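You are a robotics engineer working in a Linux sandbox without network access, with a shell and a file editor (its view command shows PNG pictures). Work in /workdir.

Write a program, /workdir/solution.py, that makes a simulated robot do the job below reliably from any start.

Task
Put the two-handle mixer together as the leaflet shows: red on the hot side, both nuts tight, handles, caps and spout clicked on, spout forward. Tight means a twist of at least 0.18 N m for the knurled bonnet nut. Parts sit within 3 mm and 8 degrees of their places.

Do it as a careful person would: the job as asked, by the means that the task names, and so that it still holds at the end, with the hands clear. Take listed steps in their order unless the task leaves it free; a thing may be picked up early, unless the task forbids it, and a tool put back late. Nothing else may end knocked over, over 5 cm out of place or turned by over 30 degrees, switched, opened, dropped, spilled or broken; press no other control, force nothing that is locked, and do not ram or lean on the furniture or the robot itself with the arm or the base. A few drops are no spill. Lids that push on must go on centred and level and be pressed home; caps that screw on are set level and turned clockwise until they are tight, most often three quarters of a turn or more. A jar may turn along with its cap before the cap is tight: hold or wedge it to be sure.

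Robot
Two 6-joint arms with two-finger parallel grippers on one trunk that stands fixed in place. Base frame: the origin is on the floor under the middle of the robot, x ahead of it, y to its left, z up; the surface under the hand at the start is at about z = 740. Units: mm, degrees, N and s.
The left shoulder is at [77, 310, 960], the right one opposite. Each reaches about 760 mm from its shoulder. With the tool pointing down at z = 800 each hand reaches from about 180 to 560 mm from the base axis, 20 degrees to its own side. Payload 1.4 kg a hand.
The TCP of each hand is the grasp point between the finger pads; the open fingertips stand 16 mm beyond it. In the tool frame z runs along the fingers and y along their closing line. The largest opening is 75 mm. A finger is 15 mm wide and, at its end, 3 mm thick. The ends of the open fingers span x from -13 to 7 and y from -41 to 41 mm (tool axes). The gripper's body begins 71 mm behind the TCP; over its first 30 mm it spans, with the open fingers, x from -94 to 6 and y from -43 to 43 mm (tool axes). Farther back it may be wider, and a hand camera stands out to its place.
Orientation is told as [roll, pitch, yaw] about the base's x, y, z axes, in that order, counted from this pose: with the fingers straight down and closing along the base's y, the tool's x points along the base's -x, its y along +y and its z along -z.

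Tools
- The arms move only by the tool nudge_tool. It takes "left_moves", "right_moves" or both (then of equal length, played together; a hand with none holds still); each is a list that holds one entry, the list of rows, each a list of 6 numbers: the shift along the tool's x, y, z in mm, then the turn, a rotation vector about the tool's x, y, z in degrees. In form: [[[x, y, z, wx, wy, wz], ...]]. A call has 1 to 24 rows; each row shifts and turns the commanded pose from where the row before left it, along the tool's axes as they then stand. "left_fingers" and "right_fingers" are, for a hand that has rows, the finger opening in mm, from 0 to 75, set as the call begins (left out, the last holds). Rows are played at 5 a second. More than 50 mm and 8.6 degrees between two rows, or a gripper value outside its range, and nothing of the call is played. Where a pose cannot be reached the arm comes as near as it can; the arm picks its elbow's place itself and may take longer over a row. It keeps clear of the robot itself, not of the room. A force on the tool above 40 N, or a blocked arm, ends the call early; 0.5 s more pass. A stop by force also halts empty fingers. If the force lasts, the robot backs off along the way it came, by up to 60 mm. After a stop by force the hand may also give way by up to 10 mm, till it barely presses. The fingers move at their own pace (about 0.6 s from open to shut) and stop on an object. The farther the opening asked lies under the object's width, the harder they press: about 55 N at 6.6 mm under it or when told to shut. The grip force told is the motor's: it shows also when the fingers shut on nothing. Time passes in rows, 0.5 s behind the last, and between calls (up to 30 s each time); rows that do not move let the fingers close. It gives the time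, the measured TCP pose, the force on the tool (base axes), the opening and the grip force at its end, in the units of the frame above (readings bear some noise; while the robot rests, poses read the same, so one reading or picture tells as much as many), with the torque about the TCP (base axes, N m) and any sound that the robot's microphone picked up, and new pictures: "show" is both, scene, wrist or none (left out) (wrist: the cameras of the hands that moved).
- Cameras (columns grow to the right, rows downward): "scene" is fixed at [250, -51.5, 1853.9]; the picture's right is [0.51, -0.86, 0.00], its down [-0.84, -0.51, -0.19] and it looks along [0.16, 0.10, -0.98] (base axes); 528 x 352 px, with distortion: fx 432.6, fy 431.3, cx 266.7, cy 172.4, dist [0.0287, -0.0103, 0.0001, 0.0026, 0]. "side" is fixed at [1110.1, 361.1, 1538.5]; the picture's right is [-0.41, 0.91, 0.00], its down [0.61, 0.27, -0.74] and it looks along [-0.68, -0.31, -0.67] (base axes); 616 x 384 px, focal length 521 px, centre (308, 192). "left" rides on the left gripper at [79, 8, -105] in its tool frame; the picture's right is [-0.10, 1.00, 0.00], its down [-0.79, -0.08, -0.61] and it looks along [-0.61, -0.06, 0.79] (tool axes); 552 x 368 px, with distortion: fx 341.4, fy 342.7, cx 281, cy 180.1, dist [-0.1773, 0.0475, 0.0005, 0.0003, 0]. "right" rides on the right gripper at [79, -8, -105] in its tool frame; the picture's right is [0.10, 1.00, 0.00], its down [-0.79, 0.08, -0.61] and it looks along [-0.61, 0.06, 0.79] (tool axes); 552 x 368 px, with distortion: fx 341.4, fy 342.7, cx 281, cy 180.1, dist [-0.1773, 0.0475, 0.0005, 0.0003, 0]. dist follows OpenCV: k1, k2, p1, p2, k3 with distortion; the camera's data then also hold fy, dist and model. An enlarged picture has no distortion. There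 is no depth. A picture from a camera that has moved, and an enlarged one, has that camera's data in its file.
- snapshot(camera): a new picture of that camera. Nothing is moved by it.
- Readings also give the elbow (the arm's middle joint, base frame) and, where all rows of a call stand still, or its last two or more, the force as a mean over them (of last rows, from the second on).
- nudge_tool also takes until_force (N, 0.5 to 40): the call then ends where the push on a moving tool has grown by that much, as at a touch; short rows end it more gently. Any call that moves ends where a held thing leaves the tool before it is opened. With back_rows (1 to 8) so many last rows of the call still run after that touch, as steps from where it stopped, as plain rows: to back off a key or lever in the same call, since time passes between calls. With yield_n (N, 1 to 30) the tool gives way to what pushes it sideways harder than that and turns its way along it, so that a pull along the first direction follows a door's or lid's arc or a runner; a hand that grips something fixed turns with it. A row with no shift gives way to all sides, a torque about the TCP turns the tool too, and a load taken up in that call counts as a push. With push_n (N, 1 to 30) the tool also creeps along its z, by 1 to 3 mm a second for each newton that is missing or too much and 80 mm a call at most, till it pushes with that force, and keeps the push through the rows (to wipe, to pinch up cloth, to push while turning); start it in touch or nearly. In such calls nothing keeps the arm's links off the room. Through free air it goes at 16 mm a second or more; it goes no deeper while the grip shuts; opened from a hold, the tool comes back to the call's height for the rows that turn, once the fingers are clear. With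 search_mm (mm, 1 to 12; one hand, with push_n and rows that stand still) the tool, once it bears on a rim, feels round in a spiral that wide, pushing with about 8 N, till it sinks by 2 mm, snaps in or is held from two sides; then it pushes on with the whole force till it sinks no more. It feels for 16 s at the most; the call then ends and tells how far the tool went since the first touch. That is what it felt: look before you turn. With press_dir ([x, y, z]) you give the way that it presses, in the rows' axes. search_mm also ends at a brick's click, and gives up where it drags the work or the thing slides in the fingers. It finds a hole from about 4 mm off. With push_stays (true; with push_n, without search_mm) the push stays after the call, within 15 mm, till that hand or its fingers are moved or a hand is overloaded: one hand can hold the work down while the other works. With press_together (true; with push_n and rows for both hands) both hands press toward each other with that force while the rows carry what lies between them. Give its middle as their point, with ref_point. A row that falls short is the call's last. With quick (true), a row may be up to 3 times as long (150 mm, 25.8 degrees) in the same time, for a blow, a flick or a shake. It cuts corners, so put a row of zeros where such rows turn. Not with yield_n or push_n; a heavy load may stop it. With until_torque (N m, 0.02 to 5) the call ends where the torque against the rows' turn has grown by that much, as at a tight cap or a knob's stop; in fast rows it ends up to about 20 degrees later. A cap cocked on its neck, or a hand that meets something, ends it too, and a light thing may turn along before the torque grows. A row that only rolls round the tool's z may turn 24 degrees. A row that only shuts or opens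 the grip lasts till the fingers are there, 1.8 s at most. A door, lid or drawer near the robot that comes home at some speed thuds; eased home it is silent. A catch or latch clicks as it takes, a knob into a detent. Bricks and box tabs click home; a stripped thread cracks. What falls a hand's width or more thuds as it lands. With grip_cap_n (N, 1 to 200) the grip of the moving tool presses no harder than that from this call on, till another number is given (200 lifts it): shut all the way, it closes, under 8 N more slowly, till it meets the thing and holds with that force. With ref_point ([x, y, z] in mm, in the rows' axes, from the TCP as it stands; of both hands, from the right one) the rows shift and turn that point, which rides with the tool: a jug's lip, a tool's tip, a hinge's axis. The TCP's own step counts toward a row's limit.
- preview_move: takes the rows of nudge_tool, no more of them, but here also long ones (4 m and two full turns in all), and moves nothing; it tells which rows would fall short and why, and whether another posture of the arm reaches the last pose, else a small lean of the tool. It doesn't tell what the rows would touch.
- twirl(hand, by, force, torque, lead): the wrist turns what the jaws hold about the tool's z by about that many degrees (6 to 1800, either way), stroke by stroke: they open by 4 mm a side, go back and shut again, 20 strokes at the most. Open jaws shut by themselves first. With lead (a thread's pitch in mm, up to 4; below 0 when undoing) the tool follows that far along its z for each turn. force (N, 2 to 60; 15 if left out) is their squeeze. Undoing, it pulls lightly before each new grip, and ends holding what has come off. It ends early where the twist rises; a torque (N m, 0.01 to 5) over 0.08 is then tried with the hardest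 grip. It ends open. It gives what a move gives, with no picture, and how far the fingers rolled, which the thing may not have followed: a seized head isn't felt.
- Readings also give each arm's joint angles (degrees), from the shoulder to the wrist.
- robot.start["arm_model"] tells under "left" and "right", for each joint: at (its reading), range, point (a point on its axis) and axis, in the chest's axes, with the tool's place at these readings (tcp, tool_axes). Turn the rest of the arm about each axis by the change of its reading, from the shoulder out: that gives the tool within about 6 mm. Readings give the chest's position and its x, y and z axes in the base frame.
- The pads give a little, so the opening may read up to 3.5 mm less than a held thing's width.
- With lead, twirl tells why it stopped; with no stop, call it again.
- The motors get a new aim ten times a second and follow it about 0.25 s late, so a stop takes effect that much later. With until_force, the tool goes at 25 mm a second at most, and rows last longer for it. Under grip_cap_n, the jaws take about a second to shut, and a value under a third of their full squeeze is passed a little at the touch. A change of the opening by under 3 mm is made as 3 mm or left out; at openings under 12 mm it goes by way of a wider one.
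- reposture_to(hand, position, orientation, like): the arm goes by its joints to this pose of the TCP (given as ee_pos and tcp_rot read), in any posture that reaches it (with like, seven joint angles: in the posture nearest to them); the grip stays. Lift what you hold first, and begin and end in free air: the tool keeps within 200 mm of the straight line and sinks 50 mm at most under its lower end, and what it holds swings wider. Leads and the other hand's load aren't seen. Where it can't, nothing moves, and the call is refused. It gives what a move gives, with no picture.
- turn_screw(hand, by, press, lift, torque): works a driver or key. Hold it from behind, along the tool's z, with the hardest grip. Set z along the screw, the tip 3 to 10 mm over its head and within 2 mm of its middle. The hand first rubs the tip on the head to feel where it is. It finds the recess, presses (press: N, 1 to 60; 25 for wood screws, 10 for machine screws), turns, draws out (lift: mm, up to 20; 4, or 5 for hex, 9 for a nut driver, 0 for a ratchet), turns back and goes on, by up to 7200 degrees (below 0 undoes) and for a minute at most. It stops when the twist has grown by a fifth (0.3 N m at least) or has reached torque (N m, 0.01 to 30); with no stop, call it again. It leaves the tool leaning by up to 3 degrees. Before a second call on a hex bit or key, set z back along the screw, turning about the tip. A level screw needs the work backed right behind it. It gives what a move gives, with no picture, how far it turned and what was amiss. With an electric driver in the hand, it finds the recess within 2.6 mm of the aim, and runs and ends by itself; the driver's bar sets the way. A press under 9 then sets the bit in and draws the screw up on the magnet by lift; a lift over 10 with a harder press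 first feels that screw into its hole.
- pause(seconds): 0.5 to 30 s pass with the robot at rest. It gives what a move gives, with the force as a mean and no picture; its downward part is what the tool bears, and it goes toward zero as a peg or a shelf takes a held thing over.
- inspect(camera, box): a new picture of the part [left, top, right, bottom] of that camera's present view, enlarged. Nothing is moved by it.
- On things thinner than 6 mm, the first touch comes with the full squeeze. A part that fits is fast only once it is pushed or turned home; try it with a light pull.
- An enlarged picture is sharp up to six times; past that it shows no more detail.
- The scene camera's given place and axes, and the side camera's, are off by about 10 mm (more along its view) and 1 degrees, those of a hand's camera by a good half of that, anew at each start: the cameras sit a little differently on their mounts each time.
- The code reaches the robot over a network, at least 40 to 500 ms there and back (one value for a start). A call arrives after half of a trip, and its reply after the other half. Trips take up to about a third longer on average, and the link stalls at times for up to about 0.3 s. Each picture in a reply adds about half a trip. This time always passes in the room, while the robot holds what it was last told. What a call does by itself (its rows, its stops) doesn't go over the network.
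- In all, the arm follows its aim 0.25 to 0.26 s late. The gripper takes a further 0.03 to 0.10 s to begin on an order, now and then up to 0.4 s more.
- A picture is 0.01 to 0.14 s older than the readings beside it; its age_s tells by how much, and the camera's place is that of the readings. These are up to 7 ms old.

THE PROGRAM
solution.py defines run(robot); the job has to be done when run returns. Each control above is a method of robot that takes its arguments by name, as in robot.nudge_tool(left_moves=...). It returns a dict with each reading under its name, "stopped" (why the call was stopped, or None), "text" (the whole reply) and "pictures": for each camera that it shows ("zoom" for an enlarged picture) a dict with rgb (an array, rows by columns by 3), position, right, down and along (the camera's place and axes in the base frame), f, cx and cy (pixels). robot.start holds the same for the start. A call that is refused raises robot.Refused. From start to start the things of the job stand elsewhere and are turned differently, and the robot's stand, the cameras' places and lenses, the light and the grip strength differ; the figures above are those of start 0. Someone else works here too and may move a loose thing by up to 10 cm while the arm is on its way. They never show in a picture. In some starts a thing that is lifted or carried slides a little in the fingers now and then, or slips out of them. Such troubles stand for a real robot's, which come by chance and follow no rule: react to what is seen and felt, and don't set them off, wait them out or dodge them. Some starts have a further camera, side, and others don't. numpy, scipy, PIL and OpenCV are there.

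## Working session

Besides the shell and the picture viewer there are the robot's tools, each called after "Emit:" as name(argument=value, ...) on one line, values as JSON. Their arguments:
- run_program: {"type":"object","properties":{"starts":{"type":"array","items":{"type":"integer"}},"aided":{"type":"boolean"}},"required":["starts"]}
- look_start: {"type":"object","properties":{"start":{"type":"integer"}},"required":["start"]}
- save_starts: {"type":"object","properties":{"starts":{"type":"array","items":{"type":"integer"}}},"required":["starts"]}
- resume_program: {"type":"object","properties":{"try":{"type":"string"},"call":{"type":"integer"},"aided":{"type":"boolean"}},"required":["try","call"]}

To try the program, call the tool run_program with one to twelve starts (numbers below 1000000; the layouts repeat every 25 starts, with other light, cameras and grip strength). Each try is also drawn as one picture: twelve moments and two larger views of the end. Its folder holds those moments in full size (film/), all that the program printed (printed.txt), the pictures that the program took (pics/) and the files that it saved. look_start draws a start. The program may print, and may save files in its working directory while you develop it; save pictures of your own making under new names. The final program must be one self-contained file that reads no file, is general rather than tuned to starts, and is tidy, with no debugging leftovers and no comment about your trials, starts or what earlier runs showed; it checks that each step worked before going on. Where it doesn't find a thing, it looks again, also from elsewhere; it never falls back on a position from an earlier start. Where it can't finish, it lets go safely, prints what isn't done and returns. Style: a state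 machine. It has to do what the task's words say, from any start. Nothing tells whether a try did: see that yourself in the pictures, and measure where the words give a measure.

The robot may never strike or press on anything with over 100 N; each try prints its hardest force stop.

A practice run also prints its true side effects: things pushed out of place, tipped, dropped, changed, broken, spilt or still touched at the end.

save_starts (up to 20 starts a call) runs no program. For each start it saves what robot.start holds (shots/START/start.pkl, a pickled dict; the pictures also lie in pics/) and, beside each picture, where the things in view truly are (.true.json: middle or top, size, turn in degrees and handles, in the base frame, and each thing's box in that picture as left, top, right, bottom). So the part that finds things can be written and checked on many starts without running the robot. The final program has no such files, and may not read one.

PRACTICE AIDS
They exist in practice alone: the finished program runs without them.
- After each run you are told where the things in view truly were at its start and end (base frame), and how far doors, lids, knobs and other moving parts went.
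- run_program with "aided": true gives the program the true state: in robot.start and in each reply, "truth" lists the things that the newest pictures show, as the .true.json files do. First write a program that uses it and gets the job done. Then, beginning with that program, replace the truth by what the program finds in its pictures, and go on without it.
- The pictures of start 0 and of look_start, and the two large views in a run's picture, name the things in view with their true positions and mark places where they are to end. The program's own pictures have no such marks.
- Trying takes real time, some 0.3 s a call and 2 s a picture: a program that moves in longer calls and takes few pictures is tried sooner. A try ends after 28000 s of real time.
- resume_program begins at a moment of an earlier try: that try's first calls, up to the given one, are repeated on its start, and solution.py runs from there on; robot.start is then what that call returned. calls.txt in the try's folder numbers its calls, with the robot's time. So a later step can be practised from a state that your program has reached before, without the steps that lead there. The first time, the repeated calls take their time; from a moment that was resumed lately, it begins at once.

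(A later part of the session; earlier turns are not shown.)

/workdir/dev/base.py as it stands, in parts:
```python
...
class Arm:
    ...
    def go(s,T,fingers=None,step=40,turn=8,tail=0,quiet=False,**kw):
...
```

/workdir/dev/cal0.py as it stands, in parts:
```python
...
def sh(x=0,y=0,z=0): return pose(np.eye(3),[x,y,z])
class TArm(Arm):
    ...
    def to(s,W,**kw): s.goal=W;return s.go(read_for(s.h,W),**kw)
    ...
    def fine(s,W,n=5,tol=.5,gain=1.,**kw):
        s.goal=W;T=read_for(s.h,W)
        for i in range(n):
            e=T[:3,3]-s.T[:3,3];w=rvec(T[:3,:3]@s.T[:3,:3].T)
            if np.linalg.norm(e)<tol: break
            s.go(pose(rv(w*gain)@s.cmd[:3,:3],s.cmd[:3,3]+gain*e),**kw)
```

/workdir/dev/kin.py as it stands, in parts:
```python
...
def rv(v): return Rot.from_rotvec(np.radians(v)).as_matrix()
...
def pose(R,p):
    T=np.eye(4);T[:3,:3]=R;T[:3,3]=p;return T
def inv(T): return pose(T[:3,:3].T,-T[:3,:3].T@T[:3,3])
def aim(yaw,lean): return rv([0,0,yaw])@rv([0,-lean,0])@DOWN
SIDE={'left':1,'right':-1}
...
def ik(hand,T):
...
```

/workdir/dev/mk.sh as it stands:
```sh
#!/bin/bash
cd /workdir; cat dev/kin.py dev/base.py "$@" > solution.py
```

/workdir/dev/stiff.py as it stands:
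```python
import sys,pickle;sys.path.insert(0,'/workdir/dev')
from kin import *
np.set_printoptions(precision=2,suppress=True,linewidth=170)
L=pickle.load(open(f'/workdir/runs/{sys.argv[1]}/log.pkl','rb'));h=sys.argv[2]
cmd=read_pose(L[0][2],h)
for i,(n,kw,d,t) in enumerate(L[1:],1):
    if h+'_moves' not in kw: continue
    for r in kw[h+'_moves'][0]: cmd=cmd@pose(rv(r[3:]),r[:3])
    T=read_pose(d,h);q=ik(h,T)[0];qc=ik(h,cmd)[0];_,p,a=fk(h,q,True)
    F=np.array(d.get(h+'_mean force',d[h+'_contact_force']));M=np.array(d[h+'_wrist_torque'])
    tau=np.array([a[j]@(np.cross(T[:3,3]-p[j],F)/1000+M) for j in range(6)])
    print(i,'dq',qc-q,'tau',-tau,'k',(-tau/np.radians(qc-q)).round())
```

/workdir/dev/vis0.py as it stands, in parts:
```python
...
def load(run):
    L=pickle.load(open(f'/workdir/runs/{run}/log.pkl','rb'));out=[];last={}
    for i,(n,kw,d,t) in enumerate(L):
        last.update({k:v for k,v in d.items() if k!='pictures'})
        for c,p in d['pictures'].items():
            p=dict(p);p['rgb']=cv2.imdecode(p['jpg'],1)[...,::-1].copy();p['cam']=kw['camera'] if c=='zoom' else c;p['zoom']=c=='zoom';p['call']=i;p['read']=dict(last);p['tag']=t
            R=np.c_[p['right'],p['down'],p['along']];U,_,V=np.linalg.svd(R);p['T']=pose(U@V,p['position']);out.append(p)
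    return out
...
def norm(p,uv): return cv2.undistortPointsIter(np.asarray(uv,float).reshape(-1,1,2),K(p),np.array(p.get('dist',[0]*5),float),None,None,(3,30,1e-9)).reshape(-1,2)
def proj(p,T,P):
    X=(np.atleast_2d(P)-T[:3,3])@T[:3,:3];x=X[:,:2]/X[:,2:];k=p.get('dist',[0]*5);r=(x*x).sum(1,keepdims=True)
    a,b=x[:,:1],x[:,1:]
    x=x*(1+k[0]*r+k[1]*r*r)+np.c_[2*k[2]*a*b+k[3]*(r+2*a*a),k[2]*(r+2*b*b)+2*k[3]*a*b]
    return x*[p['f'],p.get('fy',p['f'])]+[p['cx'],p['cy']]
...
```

View /workdir/runs/010_start0/film.png

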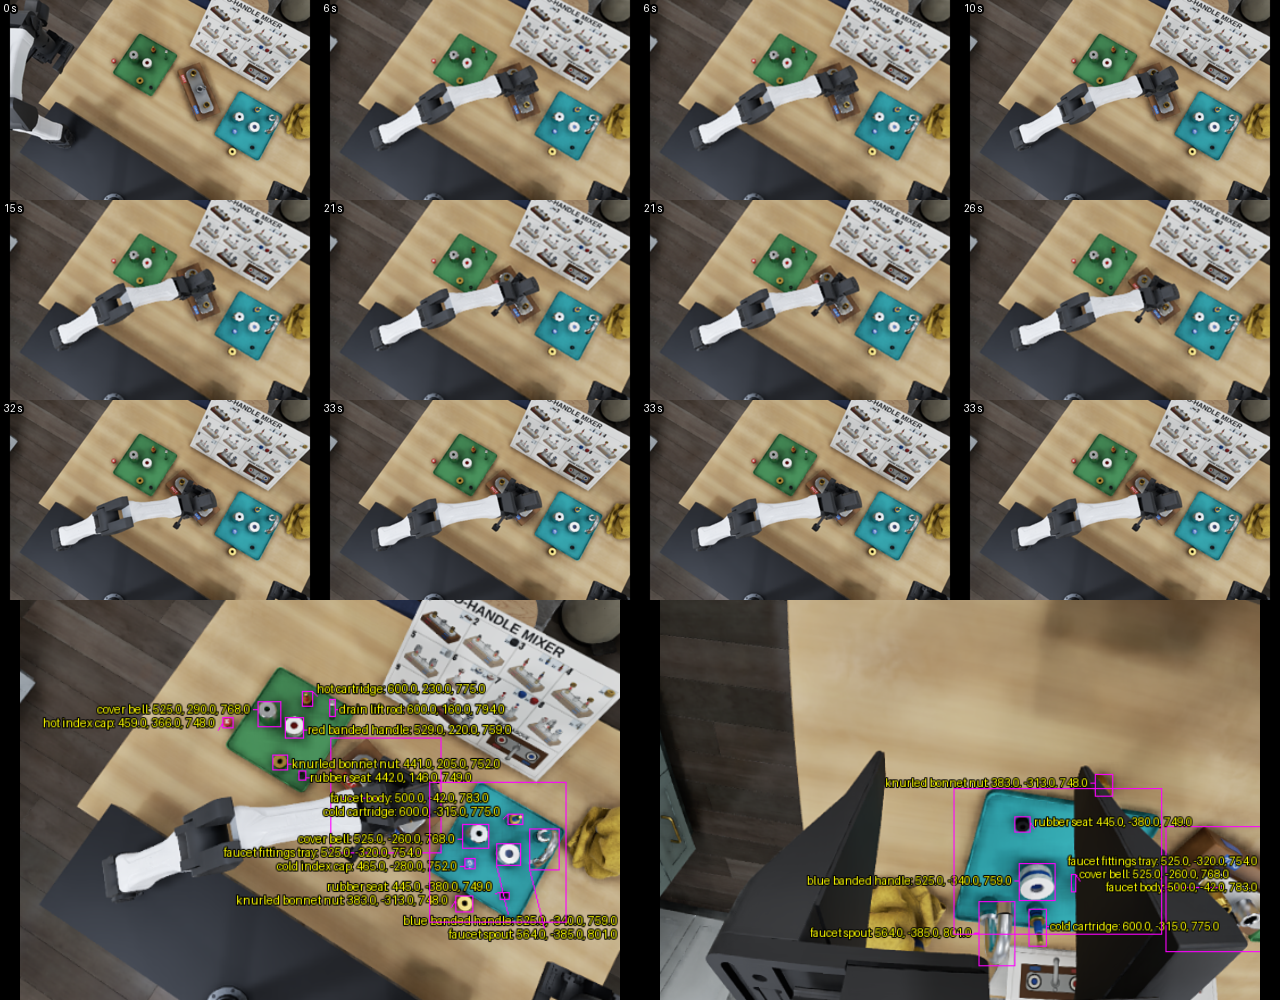

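```bash
cd /workdir; cat > dev/e7.py <<'EOF'
def main(R):
    A=TArm(R,'left');B=TArm(R,'right')
    for lean,p in ((0,[330,-120,756]),(30,[330,-120,757])):
        Rr=aim(33,lean);p=np.array(p,float)
        B.to(pose(Rr,p+[0,0,40]),fingers=0)
        B.to(pose(Rr,p+[0,0,3]),step=10,tail=2)
        for d in (5,5,10,10,10,15,15): 
            r=B.go(sh(z=-d)@B.cmd,step=3,tail=3)
            if r['stopped']: print(r['text']);break
        B.to(pose(Rr,p+[0,0,40]))
    B.to(pose(aim(0,0),[300,-400,900]))
    Rr=aim(-38,33);c=np.array([537,-52,807.])
    A.to(pose(Rr,c+[-60,50,100]),fingers=50)
    A.to(pose(Rr,c+[0,0,35]))
    A.to(pose(Rr,c),step=10);A.fine(pose(Rr,c),n=2)
    A.go(A.cmd,fingers=0,tail=4)
    for i in range(6):
        A.go(sh(z=12)@A.cmd,step=4,tail=3)
    R.snapshot(camera='side')
    P=pose(np.eye(3),c)
    A.go(P@pose(rv([0,0,38]),[-150,0,0])@inv(P)@A.cmd,step=10,turn=3,tail=3)
    R.snapshot(camera='side')
    A.go(sh(z=-72)@A.cmd,step=5,tail=3)
    A.go(A.cmd,fingers=50,tail=3)
    A.go(sh(z=80)@A.cmd,show='both')
EOF
dev/mk.sh dev/cal0.py dev/e7.py
```

```text
(no output)
```

Emit:
run_program(starts=[0])

```text
start 0: the program ran to its end; ended at 68 s after 35 calls; force stops 2, the hardest at 42 N; side effects: fc body is still touched; picture: runs/011_start0/film.png
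truly, at the start (base frame, mm): faucet body middle [537.0, -52.0, 783.0], turned -128.0 degrees; rubber seat middle [442.0, 146.0, 749.0], turned -10.0 degrees; hot cartridge middle [600.0, 230.0, 775.0], turned -90.0 degrees; cover bell middle [525.0, 290.0, 768.0], turned -90.0 degrees; rubber seat middle [445.0, -380.0, 749.0], turned -90.0 degrees; cold cartridge middle [600.0, -315.0, 775.0], turned -90.0 degrees; cover bell middle [525.0, -260.0, 768.0], turned -90.0 degrees; drain lift rod middle [600.0, 160.0, 794.0], turned -90.0 degrees; knurled bonnet nut middle [441.0, 205.0, 752.0], turned 18.0 degrees; red banded handle middle [529.0, 220.0, 759.0], turned 28.0 degrees; hot index cap middle [459.0, 366.0, 748.0], turned 37.0 degrees; knurled bonnet nut middle [383.0, -313.0, 748.0], turned 151.0 degrees; blue banded handle middle [525.0, -340.0, 759.0], turned -90.0 degrees; cold index cap middle [465.0, -280.0, 752.0], turned 140.0 degrees; faucet spout middle [564.0, -385.0, 801.0], turned -90.0 degrees; faucet fittings tray middle [525.0, -320.0, 754.0], turned -90.0 degrees
truly, at the end (base frame, mm): faucet body middle [465.0, -4.0, 787.0], turned -117.0 degrees; rubber seat middle [433.0, 159.0, 749.0], turned -14.0 degrees; hot cartridge middle [595.0, 234.0, 775.0], turned -93.0 degrees; cover bell middle [523.0, 298.0, 768.0], turned -93.0 degrees; rubber seat middle [445.0, -380.0, 749.0], turned -90.0 degrees; cold cartridge middle [600.0, -315.0, 775.0], turned -90.0 degrees; cover bell middle [525.0, -260.0, 768.0], turned -90.0 degrees; drain lift rod middle [590.0, 164.0, 794.0], turned -93.0 degrees; knurled bonnet nut middle [435.0, 217.0, 752.0], turned 15.0 degrees; red banded handle middle [524.0, 228.0, 759.0], turned 26.0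 degrees; hot index cap middle [459.0, 366.0, 748.0], turned 37.0 degrees; knurled bonnet nut middle [383.0, -313.0, 748.0], turned 151.0 degrees; blue banded handle middle [525.0, -340.0, 759.0], turned -90.0 degrees; cold index cap middle [465.0, -280.0, 752.0], turned 140.0 degrees; faucet spout middle [564.0, -385.0, 801.0], turned -90.0 degrees; faucet fittings tray middle [525.0, -320.0, 754.0], turned -90.0 degrees
readings are from after the stop); the commanded pose is now the measured one
16 r t 29.3 W [ 328.1 -121.5  791.7] e [-1.9 -1.5 -5.3] [-0.3  0.7  0.2] F [-2.0, -1.6, -3.6] M [0.1, -0.07, 0.04] gap 0.0 0.0 
17 r t 31.6 W [ 297.1 -397.1  891.3] e [-2.9  2.9 -8.7] [-0.2  0.2  0. ] F [-6.6, 3.0, -1.6] M [0.08, -0.1, -0.08] gap 0.0 0.1 
18 l t 34.9 W [478.9  -3.4 909.9] e [ 1.9 -1.4  2.9] [-0.1 -0.   0.5] F [-7.3, 6.0, -2.5] M [-0.03, 0.0, -0.06] gap 50.0 0.1 
19 l t 36.1 W [536.5 -54.8 845.6] e [-0.5 -2.8  3.6] [-0.1 -0.3  0.1] F [-11.0, 9.1, -0.4] M [-0.09, -0.05, -0.06] gap 50.0 0.1 
20 l t 37.6 W [537.2 -53.6 812. ] e [ 0.2 -1.6  5. ] [-0.1 -0.2  0.1] F [-2.6, 2.1, 0.8] M [0.03, 0.02, 0.01] gap 50.0 0.0 
21 l t 38.4 W [537.8 -52.4 808.5] e [ 0.8 -0.4  1.5] [-0.1 -0.3 -0.1] F [-10.8, 6.9, 1.4] M [-0.09, -0.03, 0.08] gap 50.0 0.1 
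22 l t 39.3 W [537.9 -52.4 808.8] e [ 0.9 -0.4  1.8] [-0.2 -0.2 -0.1] F [-4.0, 2.2, 1.3] M [-0.01, 0.01, 0.03] gap 50.0 0.1 
23 l t 41.2 W [538.4 -52.1 808.7] e [ 1.4 -0.1  1.7] [-0.2 -0.4 -0.1] F [1.2, -1.26, 1.71] M [0.1, 0.02, 0.06] gap 29.7 55.2 
24 l t 43.0 W [538.5 -52.  809.6] e [ 1.5 -0.   2.6] [ 0.  -0.1  0. ] F [-3.79, 2.07, -2.24] M [-0.03, -0.12, -0.01] gap 29.7 55.4 
25 l t 45.1 W [538.5 -51.8 810.2] e [1.5 0.2 3.2] [ 0.1 -0.1  0. ] F [0.97, -1.3, -5.74] M [0.0, -0.09, 0.05] gap 29.7 55.1 
26 l t 47.2 W [532.7 -47.7 811. ] e [-4.3  4.3  4. ] [1.2 2.  0.1] F [-4.57, 3.16, -7.97] M [-0.13, -0.09, 0.04] gap 29.7 54.7 
27 l t 49.0 W [526.1 -44.4 811.5] e [-10.9   7.6   4.5] [2.3 3.7 0.2] F [-2.88, 1.73, -9.83] M [-0.2, -0.12, -0.09] gap 29.7 54.7 
28 l t 51.1 W [520.7 -39.2 812.5] e [-16.3  12.8   5.5] [3.8 5.5 0.1] F [-0.41, 0.48, -10.9] M [-0.21, -0.15, -0.01] gap 29.7 55.0 
29 l t 53.2 W [514.4 -34.4 813.2] e [-22.6  17.6   6.2] [ 5.3  7.4 -0. ] F [-7.16, 5.06, -12.54] M [-0.2, -0.31, -0.03] gap 29.7 54.9 
31 l t 55.7 W [485.  -50.4 872.4] e [-52.    1.6  65.4] [ 0.9 -0.4 13.8] F [0.0, 0.6, -0.5] M [0.0, -0.01, -0.04] gap 0.0 41.6 stopped in row 6 (left hand): the held thing left the tool; the commanded pose is now the measured one
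33 l t 60.2 W [485.7 -51.6 809.5] e [-51.3   0.4   2.5] [ 0.3 -1.  13.8] F [-1.32, 1.57, 2.57] M [0.06, 0.05, -0.03] gap 0.0 42.6 
34 l t 66.5 W [482.4 -58.3 810.4] e [-54.6  -6.3   3.4] [-0.8 -0.7 12.7] F [-0.67, -0.63, 2.82] M [-0.11, 0.07, -0.12] gap 31.1 0.0 
35 l t 67.5 W [455.8 -39.7 821.4] e [-81.2  12.3  14.4] [ 4.5  7.8 13.3] F [-0.8, -0.3, -18.4] M [-0.77, -0.06, 0.08] gap 33.2 0.0
```

```bash
cd /workdir; grep -E '^[0-9]+ [lr] t' runs/011_start0/printed.txt | head -16| cut -c1-330;  python3 dev/stiff.py 011_start0 right | head -16
```

```text
1 r t 2.9 W [ 326.8 -121.1  795.8] e [-3.2 -1.1 -0.2] [-0.  -0.2  0. ] F [-3.8, -5.1, 1.7] M [0.0, -0.04, -0.01] gap 0.0 41.7 
2 r t 4.8 W [ 329.7 -118.7  760.9] e [-0.3  1.3  1.9] [ 0.  -0.3  0. ] F [-0.02, -0.55, 1.71] M [0.0, 0.0, 0.01] gap 0.0 41.9 
3 r t 6.5 W [ 330.  -118.5  756.2] e [-0.   1.5 -2.8] [ 0.  -0.3  0. ] F [-0.96, -1.08, 1.56] M [0.0, 0.02, 0.01] gap 0.0 41.6 
4 r t 8.1 W [ 330.5 -118.4  755. ] e [ 0.5  1.6 -4. ] [ 0.  -0.3 -0.1] F [-2.95, -2.38, 4.56] M [0.02, -0.04, -0.01] gap 0.0 41.9 
5 r t 10.2 W [ 330.6 -118.7  754.3] e [ 0.6  1.3 -4.7] [-0.1 -0.  -0.1] F [-3.44, -1.67, 10.42] M [-0.01, -0.06, -0.07] gap 0.0 41.9 
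6 r t 12.3 W [ 330.3 -118.5  753.7] e [ 0.3  1.5 -5.3] [-0.1 -0.  -0.1] F [-3.86, -2.33, 16.85] M [-0.1, -0.08, -0.01] gap 0.0 41.5 
7 r t 14.3 W [ 330.6 -118.4  753.3] e [ 0.6  1.6 -5.7] [-0.4  0.3 -0.1] F [-4.16, -2.64, 22.96] M [-0.04, -0.07, -0.04] gap 0.0 41.7 
8 r t 16.6 W [ 330.5 -118.9  751.9] e [ 0.5  1.1 -7.1] [-0.7  0.9 -0.2] F [-5.33, -2.57, 31.58] M [-0.04, -0.39, -0.01] gap 0.0 42.2 
9 r t 19.0 W [ 325.6 -122.7  757.6] e [-4.4 -2.7 -1.4] [-2.2  2.9 -0.1] F [-5.51, -2.42, 37.99] M [-0.07, 0.06, 0.03] gap 0.0 0.1 stopped in row 9 (right hand): the force on the tool passed its limit at 40 N (the readings are from after the stop); the commanded pose is now the measured one
10 r t 19.9 W [ 332.6 -117.6  783.8] e [  2.6   2.4 -12.2] [ 0.7 -0.9 -0.2] F [3.3, 2.1, -1.4] M [0.03, -0.03, -0.03] gap 0.0 0.1 
11 r t 21.4 W [ 332.8 -117.7  786.6] e [  2.8   2.3 -10.4] [ 1.  -0.9 -0.1] F [3.4, 1.6, -1.1] M [-0.06, 0.11, -0.04] gap 0.0 0.1 
12 r t 23.3 W [ 335.8 -117.5  755.9] e [ 5.8  2.5 -4.1] [ 1.1 -1.4 -0.1] F [-4.84, -2.59, 10.11] M [-0.04, -0.06, -0.04] gap 0.0 0.1 
13 r t 25.0 W [ 335.5 -117.1  755.5] e [ 5.5  2.9 -4.5] [ 1.1 -1.4 -0.1] F [-6.45, -3.95, 16.49] M [-0.1, 0.02, -0.04] gap 0.0 0.2 
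14 r t 26.6 W [ 335.9 -117.2  754.7] e [ 5.9  2.8 -5.3] [ 1.1 -1.4 -0.1] F [-9.34, -6.22, 24.88] M [-0.22, 0.12, -0.05] gap 0.0 0.1 
15 r t 28.2 W [ 334.5 -116.4  756.1] e [ 4.5  3.6 -3.9] [ 1.  -1.4  0.2] F [-1.2, -0.6, 1.6] M [-0.06, 0.03, 0.01] gap 0.0 0.4 stopped in row 5 (right hand): the force on the tool passed its limit at 42 N (the readings are from after the stop); the commanded pose is now the measured one
16 r t 29.3 W [ 328.1 -121.5  791.7] e [-1.9 -1.5 -5.3] [-0.3  0.7  0.2] F [-2.0, -1.6, -3.6] M [0.1, -0.07, 0.04] gap 0.0 0.0 
1 dq [-0.21  0.71 -1.19  0.67 -0.14 -0.19] tau [ 0.64 -0.43 -2.03 -1.48 -0.36  0.11] k [-177.  -35.   98. -126.  145.  -33.]
2 dq [-0.27  0.4  -0.09 -0.05 -0.14 -0.26] tau [ 0.13  0.45  0.12 -0.14 -0.06  0.03] k [-27.  64. -76. 173.  24.  -7.]
3 dq [-0.27  0.42 -0.02 -0.13 -0.14 -0.25] tau [ 0.1   0.17 -0.37 -0.41 -0.04  0.03] k [-20.  23. 925. 185.  14.  -7.]
4 dq [-0.23  0.93  0.22 -0.88 -0.15 -0.31] tau [ 0.09  0.65 -0.87 -1.04 -0.03  0.02] k [ -23.   40. -228.   68.   10.   -4.]
5 dq [-0.16  2.17  0.76 -2.97 -0.11 -0.25] tau [-0.13  2.41 -0.04 -1.29  0.13 -0.08] k [ 44.  64.  -3.  25. -65.  19.]
6 dq [-0.22  3.71  0.84 -4.59 -0.11 -0.3 ] tau [-0.09  4.17  0.53 -1.75  0.04 -0.01] k [ 24.  64.  36.  22. -23.   2.]
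7 dq [-0.23  4.94  1.48 -6.86 -0.17 -0.31] tau [-0.04  5.95  1.23 -2.11  0.13 -0.04] k [  9.  69.  48.  18. -44.   8.]
8 dq [ -0.13   6.8    2.09 -10.03  -0.1   -0.31] tau [-0.3   8.61  2.23 -2.52  0.15 -0.04] k [135.  73.  61.  14. -87.   8.]
9 dq [ -0.14   9.26   3.21 -16.14  -0.23  -0.21] tau [-0.4   9.93  2.47 -3.6   0.44 -0.01] k [ 165.   61.   44.   13. -108.    4.]
10 dq [ -0.21   6.55   5.17 -14.27  -0.2   -0.45] tau [ 0.09  0.3   1.37  1.04 -0.02 -0.04] k [-23.   3.  15.  -4.   5.   5.]
11 dq [ -0.11  14.49   4.19 -21.07  -0.01  -0.29] tau [ 0.25  0.17  1.19  0.62 -0.13 -0.03] k [-130.    1.   16.   -2.  501.    6.]
12 dq [  0.13  17.81   1.29 -20.97  -0.07   0.03] tau [-0.16  2.02 -0.28 -0.27  0.09 -0.03] k [-73.   6. -12.   1. -70. -72.]
13 dq [  0.03  19.17   0.93 -21.97  -0.13  -0.06] tau [-0.1   3.44  0.03 -0.26  0.09 -0.03] k [-209.   10.    2.    1.  -40.   30.]
14 dq [  0.09  20.39   0.59 -22.86  -0.1   -0.01] tau [-0.02  5.11 -0.02 -0.46  0.06 -0.02] k [-14.  14.  -2.   1. -36.  83.]
15 dq [ -0.21  23.69  -0.2  -25.47  -0.18  -0.01] tau [-0.07  0.16 -0.32 -0.21  0.02  0.02] k [ 20.   0.  90.   0.  -6. -70.]
16 dq [ -0.09  19.98   4.32 -27.06   0.08   0.22] tau [ 0.01 -1.38 -1.85 -0.77  0.01  0.04] k [ -8.  -4. -24.   2.   7.  11.]
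```

```bash
cd /workdir; cat > tmp/t.py <<'EOF'
import sys;sys.path.insert(0,'/workdir/dev')
from vis0 import *
ims=[]
for st in (0,7):
  s=pickle.load(open(f'/workdir/shots/{st}/start.pkl','rb'))
  for c in ('scene','side'):
    p=s['pictures'][c];T=pose(np.c_[p['right'],p['down'],p['along']],p['position']);im=cv2.resize(np.array(p['rgb']),None,fx=1.5,fy=1.5,interpolation=cv2.INTER_CUBIC)
    for x in (100,150,200,250,300):
        for y in range(-400,401,50):
            u=proj(p,T,[x,y,740])[0]*1.5
            cv2.circle(im,tuple(int(v) for v in u),2,(255,0,255) if x%100==0 else (0,255,0),-1)
    ims.append(im)
h=max(i.shape[0] for i in ims);w=max(i.shape[1] for i in ims);M=np.zeros((2*h,2*w,3),np.uint8)
for j,i in enumerate(ims): M[j//2*h:j//2*h+i.shape[0],j%2*w:j%2*w+i.shape[1]]=i
cv2.imwrite('/workdir/tmp/a.png',M[...,::-1])
EOF
rm -f tmp/a.png; python3 tmp/t.py
```

```text
(no output)
```

View /workdir/tmp/a.png

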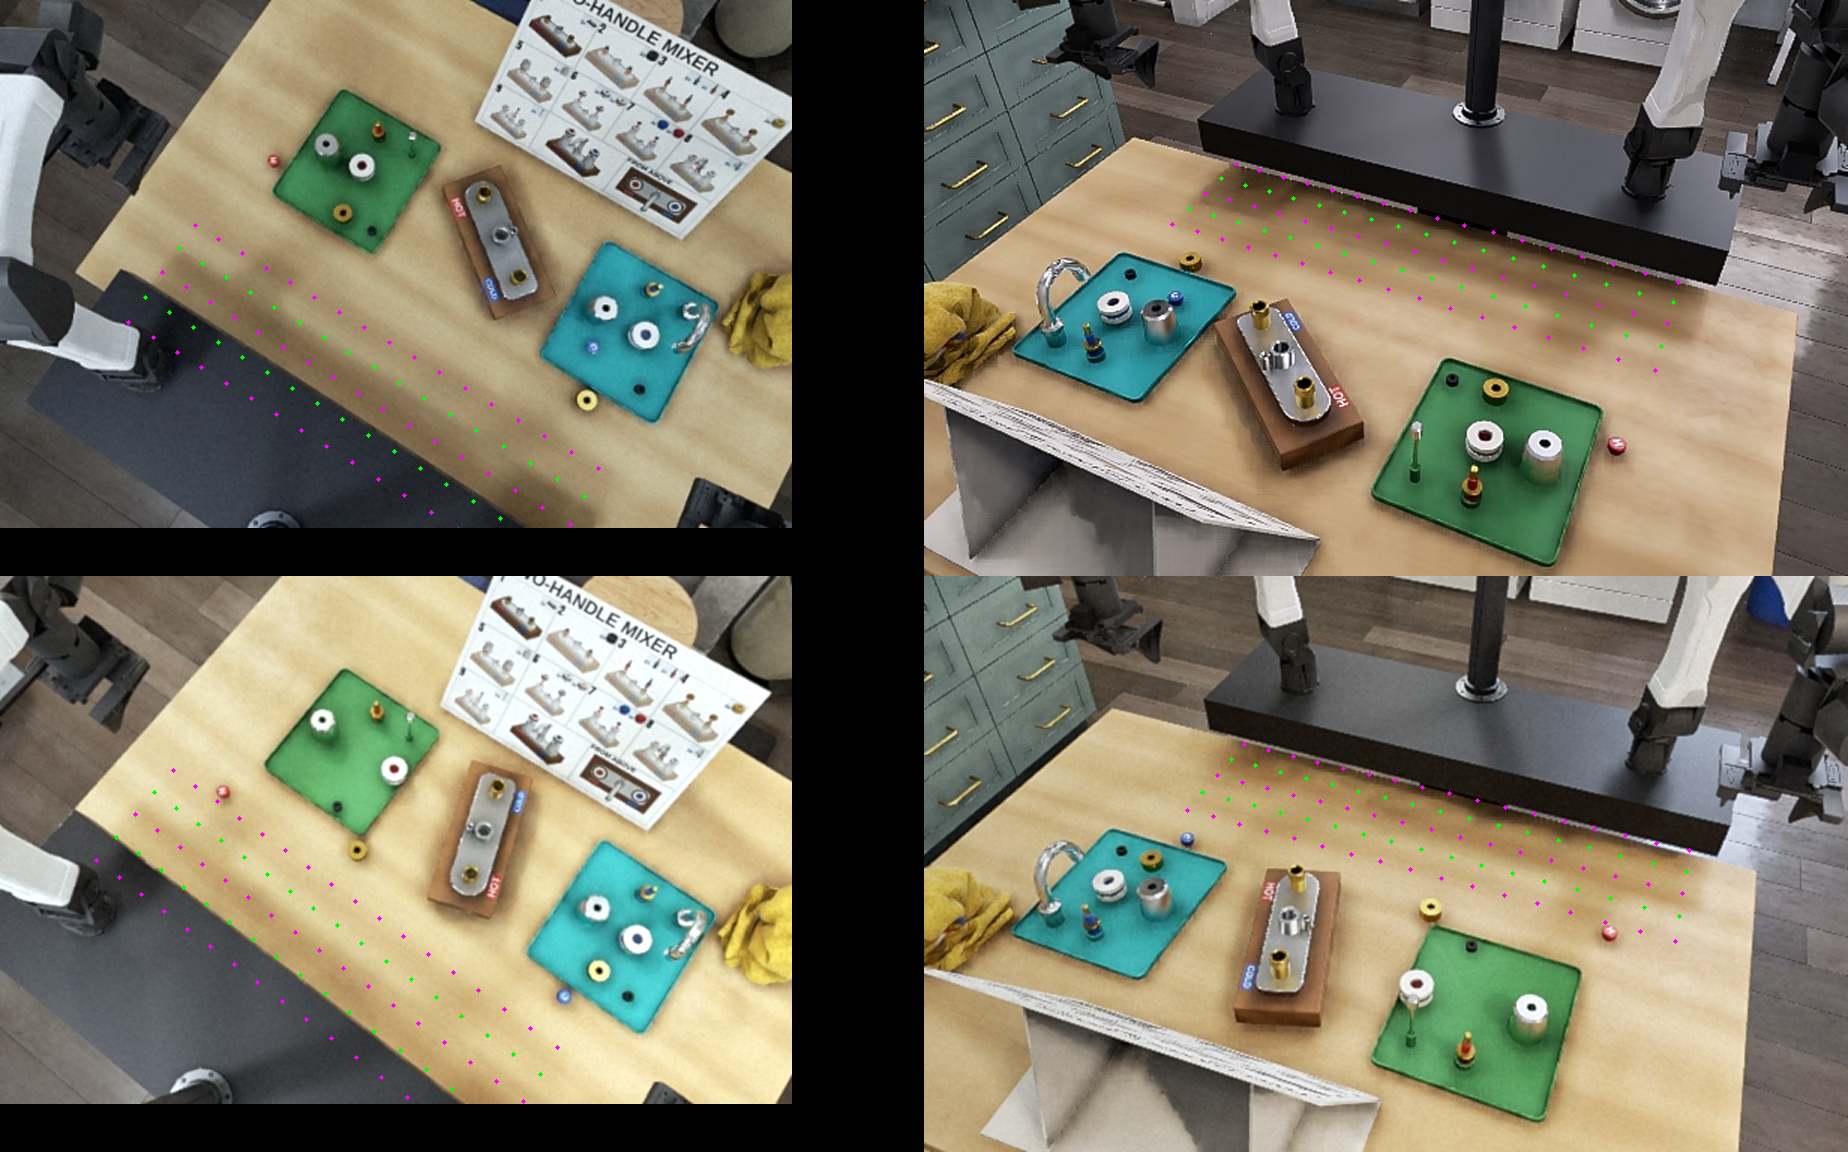

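```bash
cd /workdir; ls runs/008_start0/pics/*.png runs/005_start0/pics/*.png | tr '\n' ' '; cat dev/e2.py; cat > tmp/t.py <<'EOF'
import sys;sys.path.insert(0,'/workdir/dev')
from vis0 import *
P=[p for p in load('005_start0') if p['cam']=='left']
print([(p['call'],p['read']['left_finger_gap']) for p in P])
Q=[p for p in load('008_start0') if p['zoom']]
ims=[P[0]['rgb']]+[p['rgb'] for p in P[-4:]]+[q['rgb'] for q in Q[:4]]
ims=[(255*(i/255.)**.55).astype(np.uint8) for i in ims]
M=np.zeros((368*3,552*3,3),np.uint8)
for j,i in enumerate(ims): M[j//3*368:j//3*368+i.shape[0],j%3*552:j%3*552+i.shape[1]]=i
cv2.imwrite('/workdir/tmp/a.png',M[...,::-1])
EOF
rm -f tmp/a.png; python3 tmp/t.py
```

```text
runs/005_start0/pics/000_left.png runs/005_start0/pics/000_right.png runs/005_start0/pics/000_scene.png runs/005_start0/pics/000_side.png runs/005_start0/pics/001_left.png runs/005_start0/pics/002_left.png runs/005_start0/pics/003_left.png runs/005_start0/pics/005_left.png runs/005_start0/pics/006_left.png runs/005_start0/pics/007_left.png runs/005_start0/pics/009_left.png runs/005_start0/pics/010_left.png runs/005_start0/pics/011_left.png runs/005_start0/pics/013_left.png runs/005_start0/pics/014_left.png runs/005_start0/pics/015_left.png runs/005_start0/pics/016_left.png runs/005_start0/pics/018_left.png runs/005_start0/pics/019_left.png runs/005_start0/pics/020_left.png runs/005_start0/pics/022_left.png runs/005_start0/pics/023_left.png runs/005_start0/pics/024_left.png runs/005_start0/pics/025_left.png runs/005_start0/pics/027_left.png runs/005_start0/pics/028_left.png runs/005_start0/pics/029_left.png runs/005_start0/pics/031_left.png runs/005_start0/pics/034_right.png runs/005_start0/pics/035_right.png runs/005_start0/pics/037_right.png runs/005_start0/pics/038_right.png runs/005_start0/pics/039_right.png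 runs/005_start0/pics/040_right.png runs/005_start0/pics/042_right.png runs/005_start0/pics/043_right.png runs/005_start0/pics/044_right.png runs/005_start0/pics/046_right.png runs/005_start0/pics/047_right.png runs/005_start0/pics/048_right.png runs/005_start0/pics/049_right.png runs/005_start0/pics/051_right.png runs/005_start0/pics/052_right.png runs/005_start0/pics/053_right.png runs/005_start0/pics/054_right.png runs/005_start0/pics/056_right.png runs/005_start0/pics/057_right.png runs/005_start0/pics/058_right.png runs/005_start0/pics/059_right.png runs/005_start0/pics/061_right.png runs/005_start0/pics/062_right.png runs/005_start0/pics/063_right.png runs/005_start0/pics/066_left.png runs/005_start0/pics/066_right.png runs/005_start0/pics/067_left.png runs/005_start0/pics/067_right.png runs/005_start0/pics/069_left.png runs/005_start0/pics/069_right.png runs/005_start0/pics/070_left.png runs/005_start0/pics/070_right.png runs/005_start0/pics/071_left.png runs/005_start0/pics/071_right.png runs/008_start0/pics/000_left.png runs/008_start0/pics/000_right.png runs/008_start0/pics/000_scene.png runs/008_start0/pics/000_side.png runs/008_start0/pics/002_left.png runs/008_start0/pics/004_zoom.png runs/008_start0/pics/006_left.png runs/008_start0/pics/007_zoom.png runs/008_start0/pics/010_left.png runs/008_start0/pics/011_zoom.png runs/008_start0/pics/013_zoom.png runs/008_start0/pics/014_left.png runs/008_start0/pics/015_zoom.png def main(R):
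    rng=np.random.default_rng(1)
    body=[t for t in R.start['truth'] if t['name']=='faucet body'][0]
    c=np.array(body['centre'])
    for h in ['left','right']:
        A=Arm(R,h);home=A.cmd.copy();s=SIDE[h]
        n=0
        poses=[]
        while len(poses)<24:
            yaw=-s*25+rng.uniform(-55,55);lean=rng.uniform(0,45);roll=rng.uniform(-8,8)
            Rm=aim(yaw,lean)@rv([roll,0,0])
            d=rng.uniform(60,220)
            view=Rm@np.array([-.61,0,.79])
            p=c+[0,0,0]+rng.uniform(-30,30,3)*[1,1,0]-view*d-Rm@np.array([-.79,0,-.61])*(-(d+131)*0.22)
            if p[2]<875 or p[0]>580 or (Rm@[79,0,-105]+p)[2]<900: continue
            q,m=ik(h,pose(Rm,p))
            if q is None or m<6 or (q<LO+5).any() or (q>HI-5).any(): continue
            poses.append((yaw,pose(Rm,p)))
        poses.sort(key=lambda x:x[0])
        for _,T in poses:
            A.go(T,tail=2,show='wrist')
        A.go(home)
    for g in [75,50,30,10,0]:
        R.nudge_tool(left_moves=[[[0]*6]*4],right_moves=[[[0]*6]*4],left_fingers=g,right_fingers=g,show='wrist')
[(0, 75.1), (1, 75.1), (2, 75.1), (3, 75.1), (4, 75.1), (5, 75.1), (6, 75.1), (7, 75.1), (8, 75.1), (9, 75.1), (10, 75.1), (11, 75.1), (12, 75.1), (13, 75.1), (14, 75.1), (15, 75.1), (16, 75.1), (17, 75.1), (18, 75.1), (19, 75.1), (20, 75.1), (21, 75.1), (22, 75.1), (23, 75.1), (24, 75.1), (51, 75.1), (52, 50.0), (53, 30.0), (54, 10.0), (55, 0.0)]Traceback (most recent call last):
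  File "/workdir/tmp/t.py", line 9, in <module>
    for j,i in enumerate(ims): M[j//3*368:j//3*368+i.shape[0],j%3*552:j%3*552+i.shape[1]]=i
                               ~^^^^^^^^^^^^^^^^^^^^^^^^^^^^^^^^^^^^^^^^^^^^^^^^^^^^^^^^^
ValueError: could not broadcast input array from shape (372,552,3) into shape (368,552,3)
```

View /workdir/tmp/a.png

```text
The path /workdir/tmp/a.png does not exist. Please provide a valid path.
```

```bash
cd /workdir; cat > dev/e8.py <<'EOF'
def main(R):
    A=TArm(R,'left');B=TArm(R,'right')
    A.go(pose(aim(0,-10),[250,420,900]),quiet=True);B.go(pose(aim(0,-10),[250,-420,900]),quiet=True)
    A.go(pose(aim(-70,15),[250,200,830]),quiet=True);B.go(pose(aim(70,15),[250,-200,830]),quiet=True)
    for g in [75,45,20,0]:
        R.nudge_tool(left_moves=[[[0]*6]*4],right_moves=[[[0]*6]*4],left_fingers=g,right_fingers=g,show='wrist')
        if g in (75,20):
          for h in SIDE: R.inspect(camera=h,box=[140,110,416,294])
    if R.start['left_ee_pos'][0]!=271.7: return
    A.go(pose(aim(0,0),[250,420,900]),quiet=True)
    B.go(pose(aim(0,0),[300,-300,930]),fingers=75,quiet=True)
    c=np.array([570,-385,805.])
    for yaw,lean,d in [(-10,10,200),(-60,25,200),(-75,40,200),(45,30,210),(-30,40,190),(10,45,190)]:
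        Rm=aim(yaw,lean);view=Rm@unit3([-.61,0,.79]);dn=Rm@np.array([-.79,0,-.61])
        cam=c-view*d+dn*d*.2
        W=pose(Rm,cam-Rm@[79,-8,-105])
        if W[2,3]<880: W[2,3]=880
        q,m=ik('right',W)
        if q is None or m<8: print('skip',yaw,lean);continue
        B.to(W,tail=2,show='wrist')
def unit3(v): return np.array(v)/np.linalg.norm(v)
EOF
dev/mk.sh dev/cal0.py dev/e8.py
```

```text
(no output)
```

Emit:
run_program(starts=[0,1,3])

```text
start 0: the program ran to its end; ended at 38 s after 20 calls; force stops 0; side effects: none; picture: runs/012_start0/film.png
truly, at the start (base frame, mm): faucet body middle [537.0, -52.0, 783.0], turned -128.0 degrees; rubber seat middle [442.0, 146.0, 749.0], turned -10.0 degrees; hot cartridge middle [600.0, 230.0, 775.0], turned -90.0 degrees; cover bell middle [525.0, 290.0, 768.0], turned -90.0 degrees; rubber seat middle [445.0, -380.0, 749.0], turned -90.0 degrees; cold cartridge middle [600.0, -315.0, 775.0], turned -90.0 degrees; cover bell middle [525.0, -260.0, 768.0], turned -90.0 degrees; drain lift rod middle [600.0, 160.0, 794.0], turned -90.0 degrees; knurled bonnet nut middle [441.0, 205.0, 752.0], turned 18.0 degrees; red banded handle middle [529.0, 220.0, 759.0], turned 28.0 degrees; hot index cap middle [459.0, 366.0, 748.0], turned 37.0 degrees; knurled bonnet nut middle [383.0, -313.0, 748.0], turned 151.0 degrees; blue banded handle middle [525.0, -340.0, 759.0], turned -90.0 degrees; cold index cap middle [465.0, -280.0, 752.0], turned 140.0 degrees; faucet spout middle [564.0, -385.0, 801.0], turned -90.0 degrees; faucet fittings tray middle [525.0, -320.0, 754.0], turned -90.0 degrees
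truly, at the end (base frame, mm): faucet body middle [537.0, -52.0, 783.0], turned -128.0 degrees; rubber seat middle [442.0, 146.0, 749.0], turned -10.0 degrees; hot cartridge middle [600.0, 230.0, 775.0], turned -90.0 degrees; cover bell middle [525.0, 290.0, 768.0], turned -90.0 degrees; rubber seat middle [445.0, -380.0, 749.0], turned -90.0 degrees; cold cartridge middle [600.0, -315.0, 775.0], turned -90.0 degrees; cover bell middle [525.0, -260.0, 768.0], turned -90.0 degrees; drain lift rod middle [600.0, 160.0, 794.0], turned -90.0 degrees; knurled bonnet nut middle [441.0, 205.0, 752.0], turned 18.0 degrees; red banded handle middle [529.0, 220.0, 759.0], turned 28.0 degrees; hot index cap middle [459.0, 366.0, 748.0], turned 37.0 degrees; knurled bonnet nut middle [383.0, -313.0, 748.0], turned 151.0 degrees; blue banded handle middle [525.0, -340.0, 759.0], turned -90.0 degrees; cold index cap middle [465.0, -280.0, 752.0], turned 140.0 degrees; faucet spout middle [564.0, -385.0, 801.0], turned -90.0 degrees; faucet fittings tray middle [525.0, -320.0, 754.0], turned -90.0 degrees
15 r t 23.9 W [ 548.7 -371.9  882.9] e [1.9 0.9 2.9] [-0.  -0.   0.2] F [-8.33, 2.02, -1.92] M [-0.03, -0.04, 0.01] gap 75.1 0.1 
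16 r t 26.6 W [ 555.8 -344.8  878.1] e [ 0.5 -1.4 -1.9] [0.1 0.1 0.1] F [5.17, -0.34, 0.36] M [0.03, -0.03, 0.07] gap 75.1 0.1 
17 r t 28.4 W [ 562.7 -325.5  882.6] e [0.2 0.6 2.6] [ 0.2 -0.6  0.3] F [-7.04, -1.6, -0.56] M [0.01, 0.01, 0.02] gap 75.1 0.0 
18 r t 32.7 W [ 524.3 -419.7  881.6] e [0.6 0.2 1.6] [-0.2 -0.3 -0.3] F [-3.66, 2.2, -0.68] M [-0.01, -0.01, 0.02] gap 75.1 0.0 
19 r t 35.9 W [ 531.2 -353.4  879.9] e [ 0.  -0.  -0.1] [-0.2 -0.1  0.2] F [-4.69, 0.06, -0.68] M [0.0, 0.0, 0.04] gap 75.1 0.0 
20 r t 38.3 W [ 516.6 -385.5  878.6] e [ 0.7  0.9 -1.4] [-0.1  0.  -0. ] F [-0.78, 0.99, -0.91] M [-0.04, -0.01, -0.03] gap 75.1 0.1

start 1: the program ran to its end; ended at 16 s after 12 calls; force stops 0; side effects: none; picture: runs/012_start1/film.png
truly, at the start (base frame, mm): faucet body middle [540.0, -10.0, 783.0], turned -99.0 degrees; rubber seat middle [396.0, 196.0, 745.0], turned 156.0 degrees; hot cartridge middle [600.0, 280.0, 775.0], turned -90.0 degrees; cover bell middle [525.0, 340.0, 768.0], turned -90.0 degrees; rubber seat middle [445.0, -330.0, 749.0], turned -90.0 degrees; cold cartridge middle [600.0, -265.0, 775.0], turned -90.0 degrees; cover bell middle [525.0, -210.0, 768.0], turned -90.0 degrees; drain lift rod middle [600.0, 210.0, 794.0], turned -90.0 degrees; knurled bonnet nut middle [450.0, 280.0, 752.0], turned -90.0 degrees; red banded handle middle [530.0, 185.0, 759.0], turned -111.0 degrees; hot index cap middle [418.0, 357.0, 752.0], turned -177.0 degrees; knurled bonnet nut middle [450.0, -270.0, 752.0], turned -90.0 degrees; blue banded handle middle [525.0, -290.0, 759.0], turned -90.0 degrees; cold index cap middle [404.0, -132.0, 748.0], turned -98.0 degrees; faucet spout middle [564.0, -335.0, 801.0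], turned -90.0 degrees; faucet fittings tray middle [525.0, -270.0, 754.0], turned -90.0 degrees
truly, at the end (base frame, mm): faucet body middle [540.0, -10.0, 783.0], turned -99.0 degrees; rubber seat middle [396.0, 196.0, 745.0], turned 156.0 degrees; hot cartridge middle [600.0, 280.0, 775.0], turned -90.0 degrees; cover bell middle [525.0, 340.0, 768.0], turned -90.0 degrees; rubber seat middle [445.0, -330.0, 749.0], turned -90.0 degrees; cold cartridge middle [600.0, -265.0, 775.0], turned -90.0 degrees; cover bell middle [525.0, -210.0, 768.0], turned -90.0 degrees; drain lift rod middle [600.0, 210.0, 794.0], turned -90.0 degrees; knurled bonnet nut middle [450.0, 280.0, 752.0], turned -90.0 degrees; red banded handle middle [530.0, 185.0, 759.0], turned -111.0 degrees; hot index cap middle [418.0, 357.0, 752.0], turned -177.0 degrees; knurled bonnet nut middle [450.0, -270.0, 752.0], turned -90.0 degrees; blue banded handle middle [525.0, -290.0, 759.0], turned -90.0 degrees; cold index cap middle [404.0, -132.0, 748.0], turned -98.0 degrees; faucet spout middle [564.0, -335.0, 801.0], turned -90.0 degrees; faucet fittings tray middle [525.0, -270.0, 754.0], turned -90.0 degrees

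start 3: the program ran to its end; ended at 14 s after 12 calls; force stops 0; side effects: none; picture: runs/012_start3/film.png
truly, at the start (base frame, mm): faucet body middle [544.0, 4.0, 783.0], turned -119.0 degrees; rubber seat middle [378.0, 278.0, 745.0], turned -34.0 degrees; hot cartridge middle [600.0, 280.0, 775.0], turned -90.0 degrees; cover bell middle [525.0, 340.0, 768.0], turned -90.0 degrees; rubber seat middle [445.0, -330.0, 749.0], turned -90.0 degrees; cold cartridge middle [600.0, -265.0, 775.0], turned -90.0 degrees; cover bell middle [525.0, -210.0, 768.0], turned -90.0 degrees; drain lift rod middle [600.0, 210.0, 794.0], turned -90.0 degrees; knurled bonnet nut middle [375.0, 220.0, 748.0], turned 0.0 degrees; red banded handle middle [477.0, 245.0, 759.0], turned 153.0 degrees; hot index cap middle [290.0, 350.0, 748.0], turned 129.0 degrees; knurled bonnet nut middle [389.0, -168.0, 748.0], turned 163.0 degrees; blue banded handle middle [525.0, -290.0, 759.0], turned -90.0 degrees; cold index cap middle [457.0, -241.0, 752.0], turned 37.0 degrees; faucet spout middle [564.0, -335.0, 801.0], turned -90.0 degrees; faucet fittings tray middle [525.0, -270.0, 754.0], turned -90.0 degrees
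truly, at the end (base frame, mm): faucet body middle [544.0, 4.0, 783.0], turned -119.0 degrees; rubber seat middle [378.0, 278.0, 745.0], turned -34.0 degrees; hot cartridge middle [600.0, 280.0, 775.0], turned -90.0 degrees; cover bell middle [525.0, 340.0, 768.0], turned -90.0 degrees; rubber seat middle [445.0, -330.0, 749.0], turned -90.0 degrees; cold cartridge middle [600.0, -265.0, 775.0], turned -90.0 degrees; cover bell middle [525.0, -210.0, 768.0], turned -90.0 degrees; drain lift rod middle [600.0, 210.0, 794.0], turned -90.0 degrees; knurled bonnet nut middle [375.0, 220.0, 748.0], turned 0.0 degrees; red banded handle middle [477.0, 245.0, 759.0], turned 153.0 degrees; hot index cap middle [290.0, 350.0, 748.0], turned 129.0 degrees; knurled bonnet nut middle [389.0, -168.0, 748.0], turned 163.0 degrees; blue banded handle middle [525.0, -290.0, 759.0], turned -90.0 degrees; cold index cap middle [457.0, -241.0, 752.0], turned 37.0 degrees; faucet spout middle [564.0, -335.0, 801.0], turned -90.0 degrees; faucet tray middle [525.0, 280.0, 754.0], turned -90.0 degrees
```

```bash
cd /workdir; cat > tmp/t.py <<'EOF'
import sys;sys.path.insert(0,'/workdir/dev')
from vis0 import *
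P=load('012_start0')
print([(p['call'],p['cam'],p['zoom']) for p in P])
L=[p for p in P if p['cam']=='left' and p['call']>0]
ims=L+[p for p in P if p['call']>=15]
ims=[(255*(i['rgb']/255.)**(.55 if k<6 else 1)).astype(np.uint8)[:368] for k,i in enumerate(ims)]
M=np.zeros((368*4,552*3,3),np.uint8)
for j,i in enumerate(ims): M[j//3*368:j//3*368+i.shape[0],j%3*552:j%3*552+i.shape[1]]=i
cv2.imwrite('/workdir/tmp/a.png',M[...,::-1])
EOF
rm -f tmp/a.png; python3 tmp/t.py
```

```text
[(0, 'scene', False), (0, 'right', False), (0, 'left', False), (0, 'side', False), (5, 'right', False), (5, 'left', False), (6, 'left', True), (7, 'right', True), (8, 'right', False), (8, 'left', False), (9, 'right', False), (9, 'left', False), (10, 'left', True), (11, 'right', True), (12, 'right', False), (12, 'left', False), (15, 'right', False), (16, 'right', False), (17, 'right', False), (18, 'right', False), (19, 'right', False), (20, 'right', False)]
```

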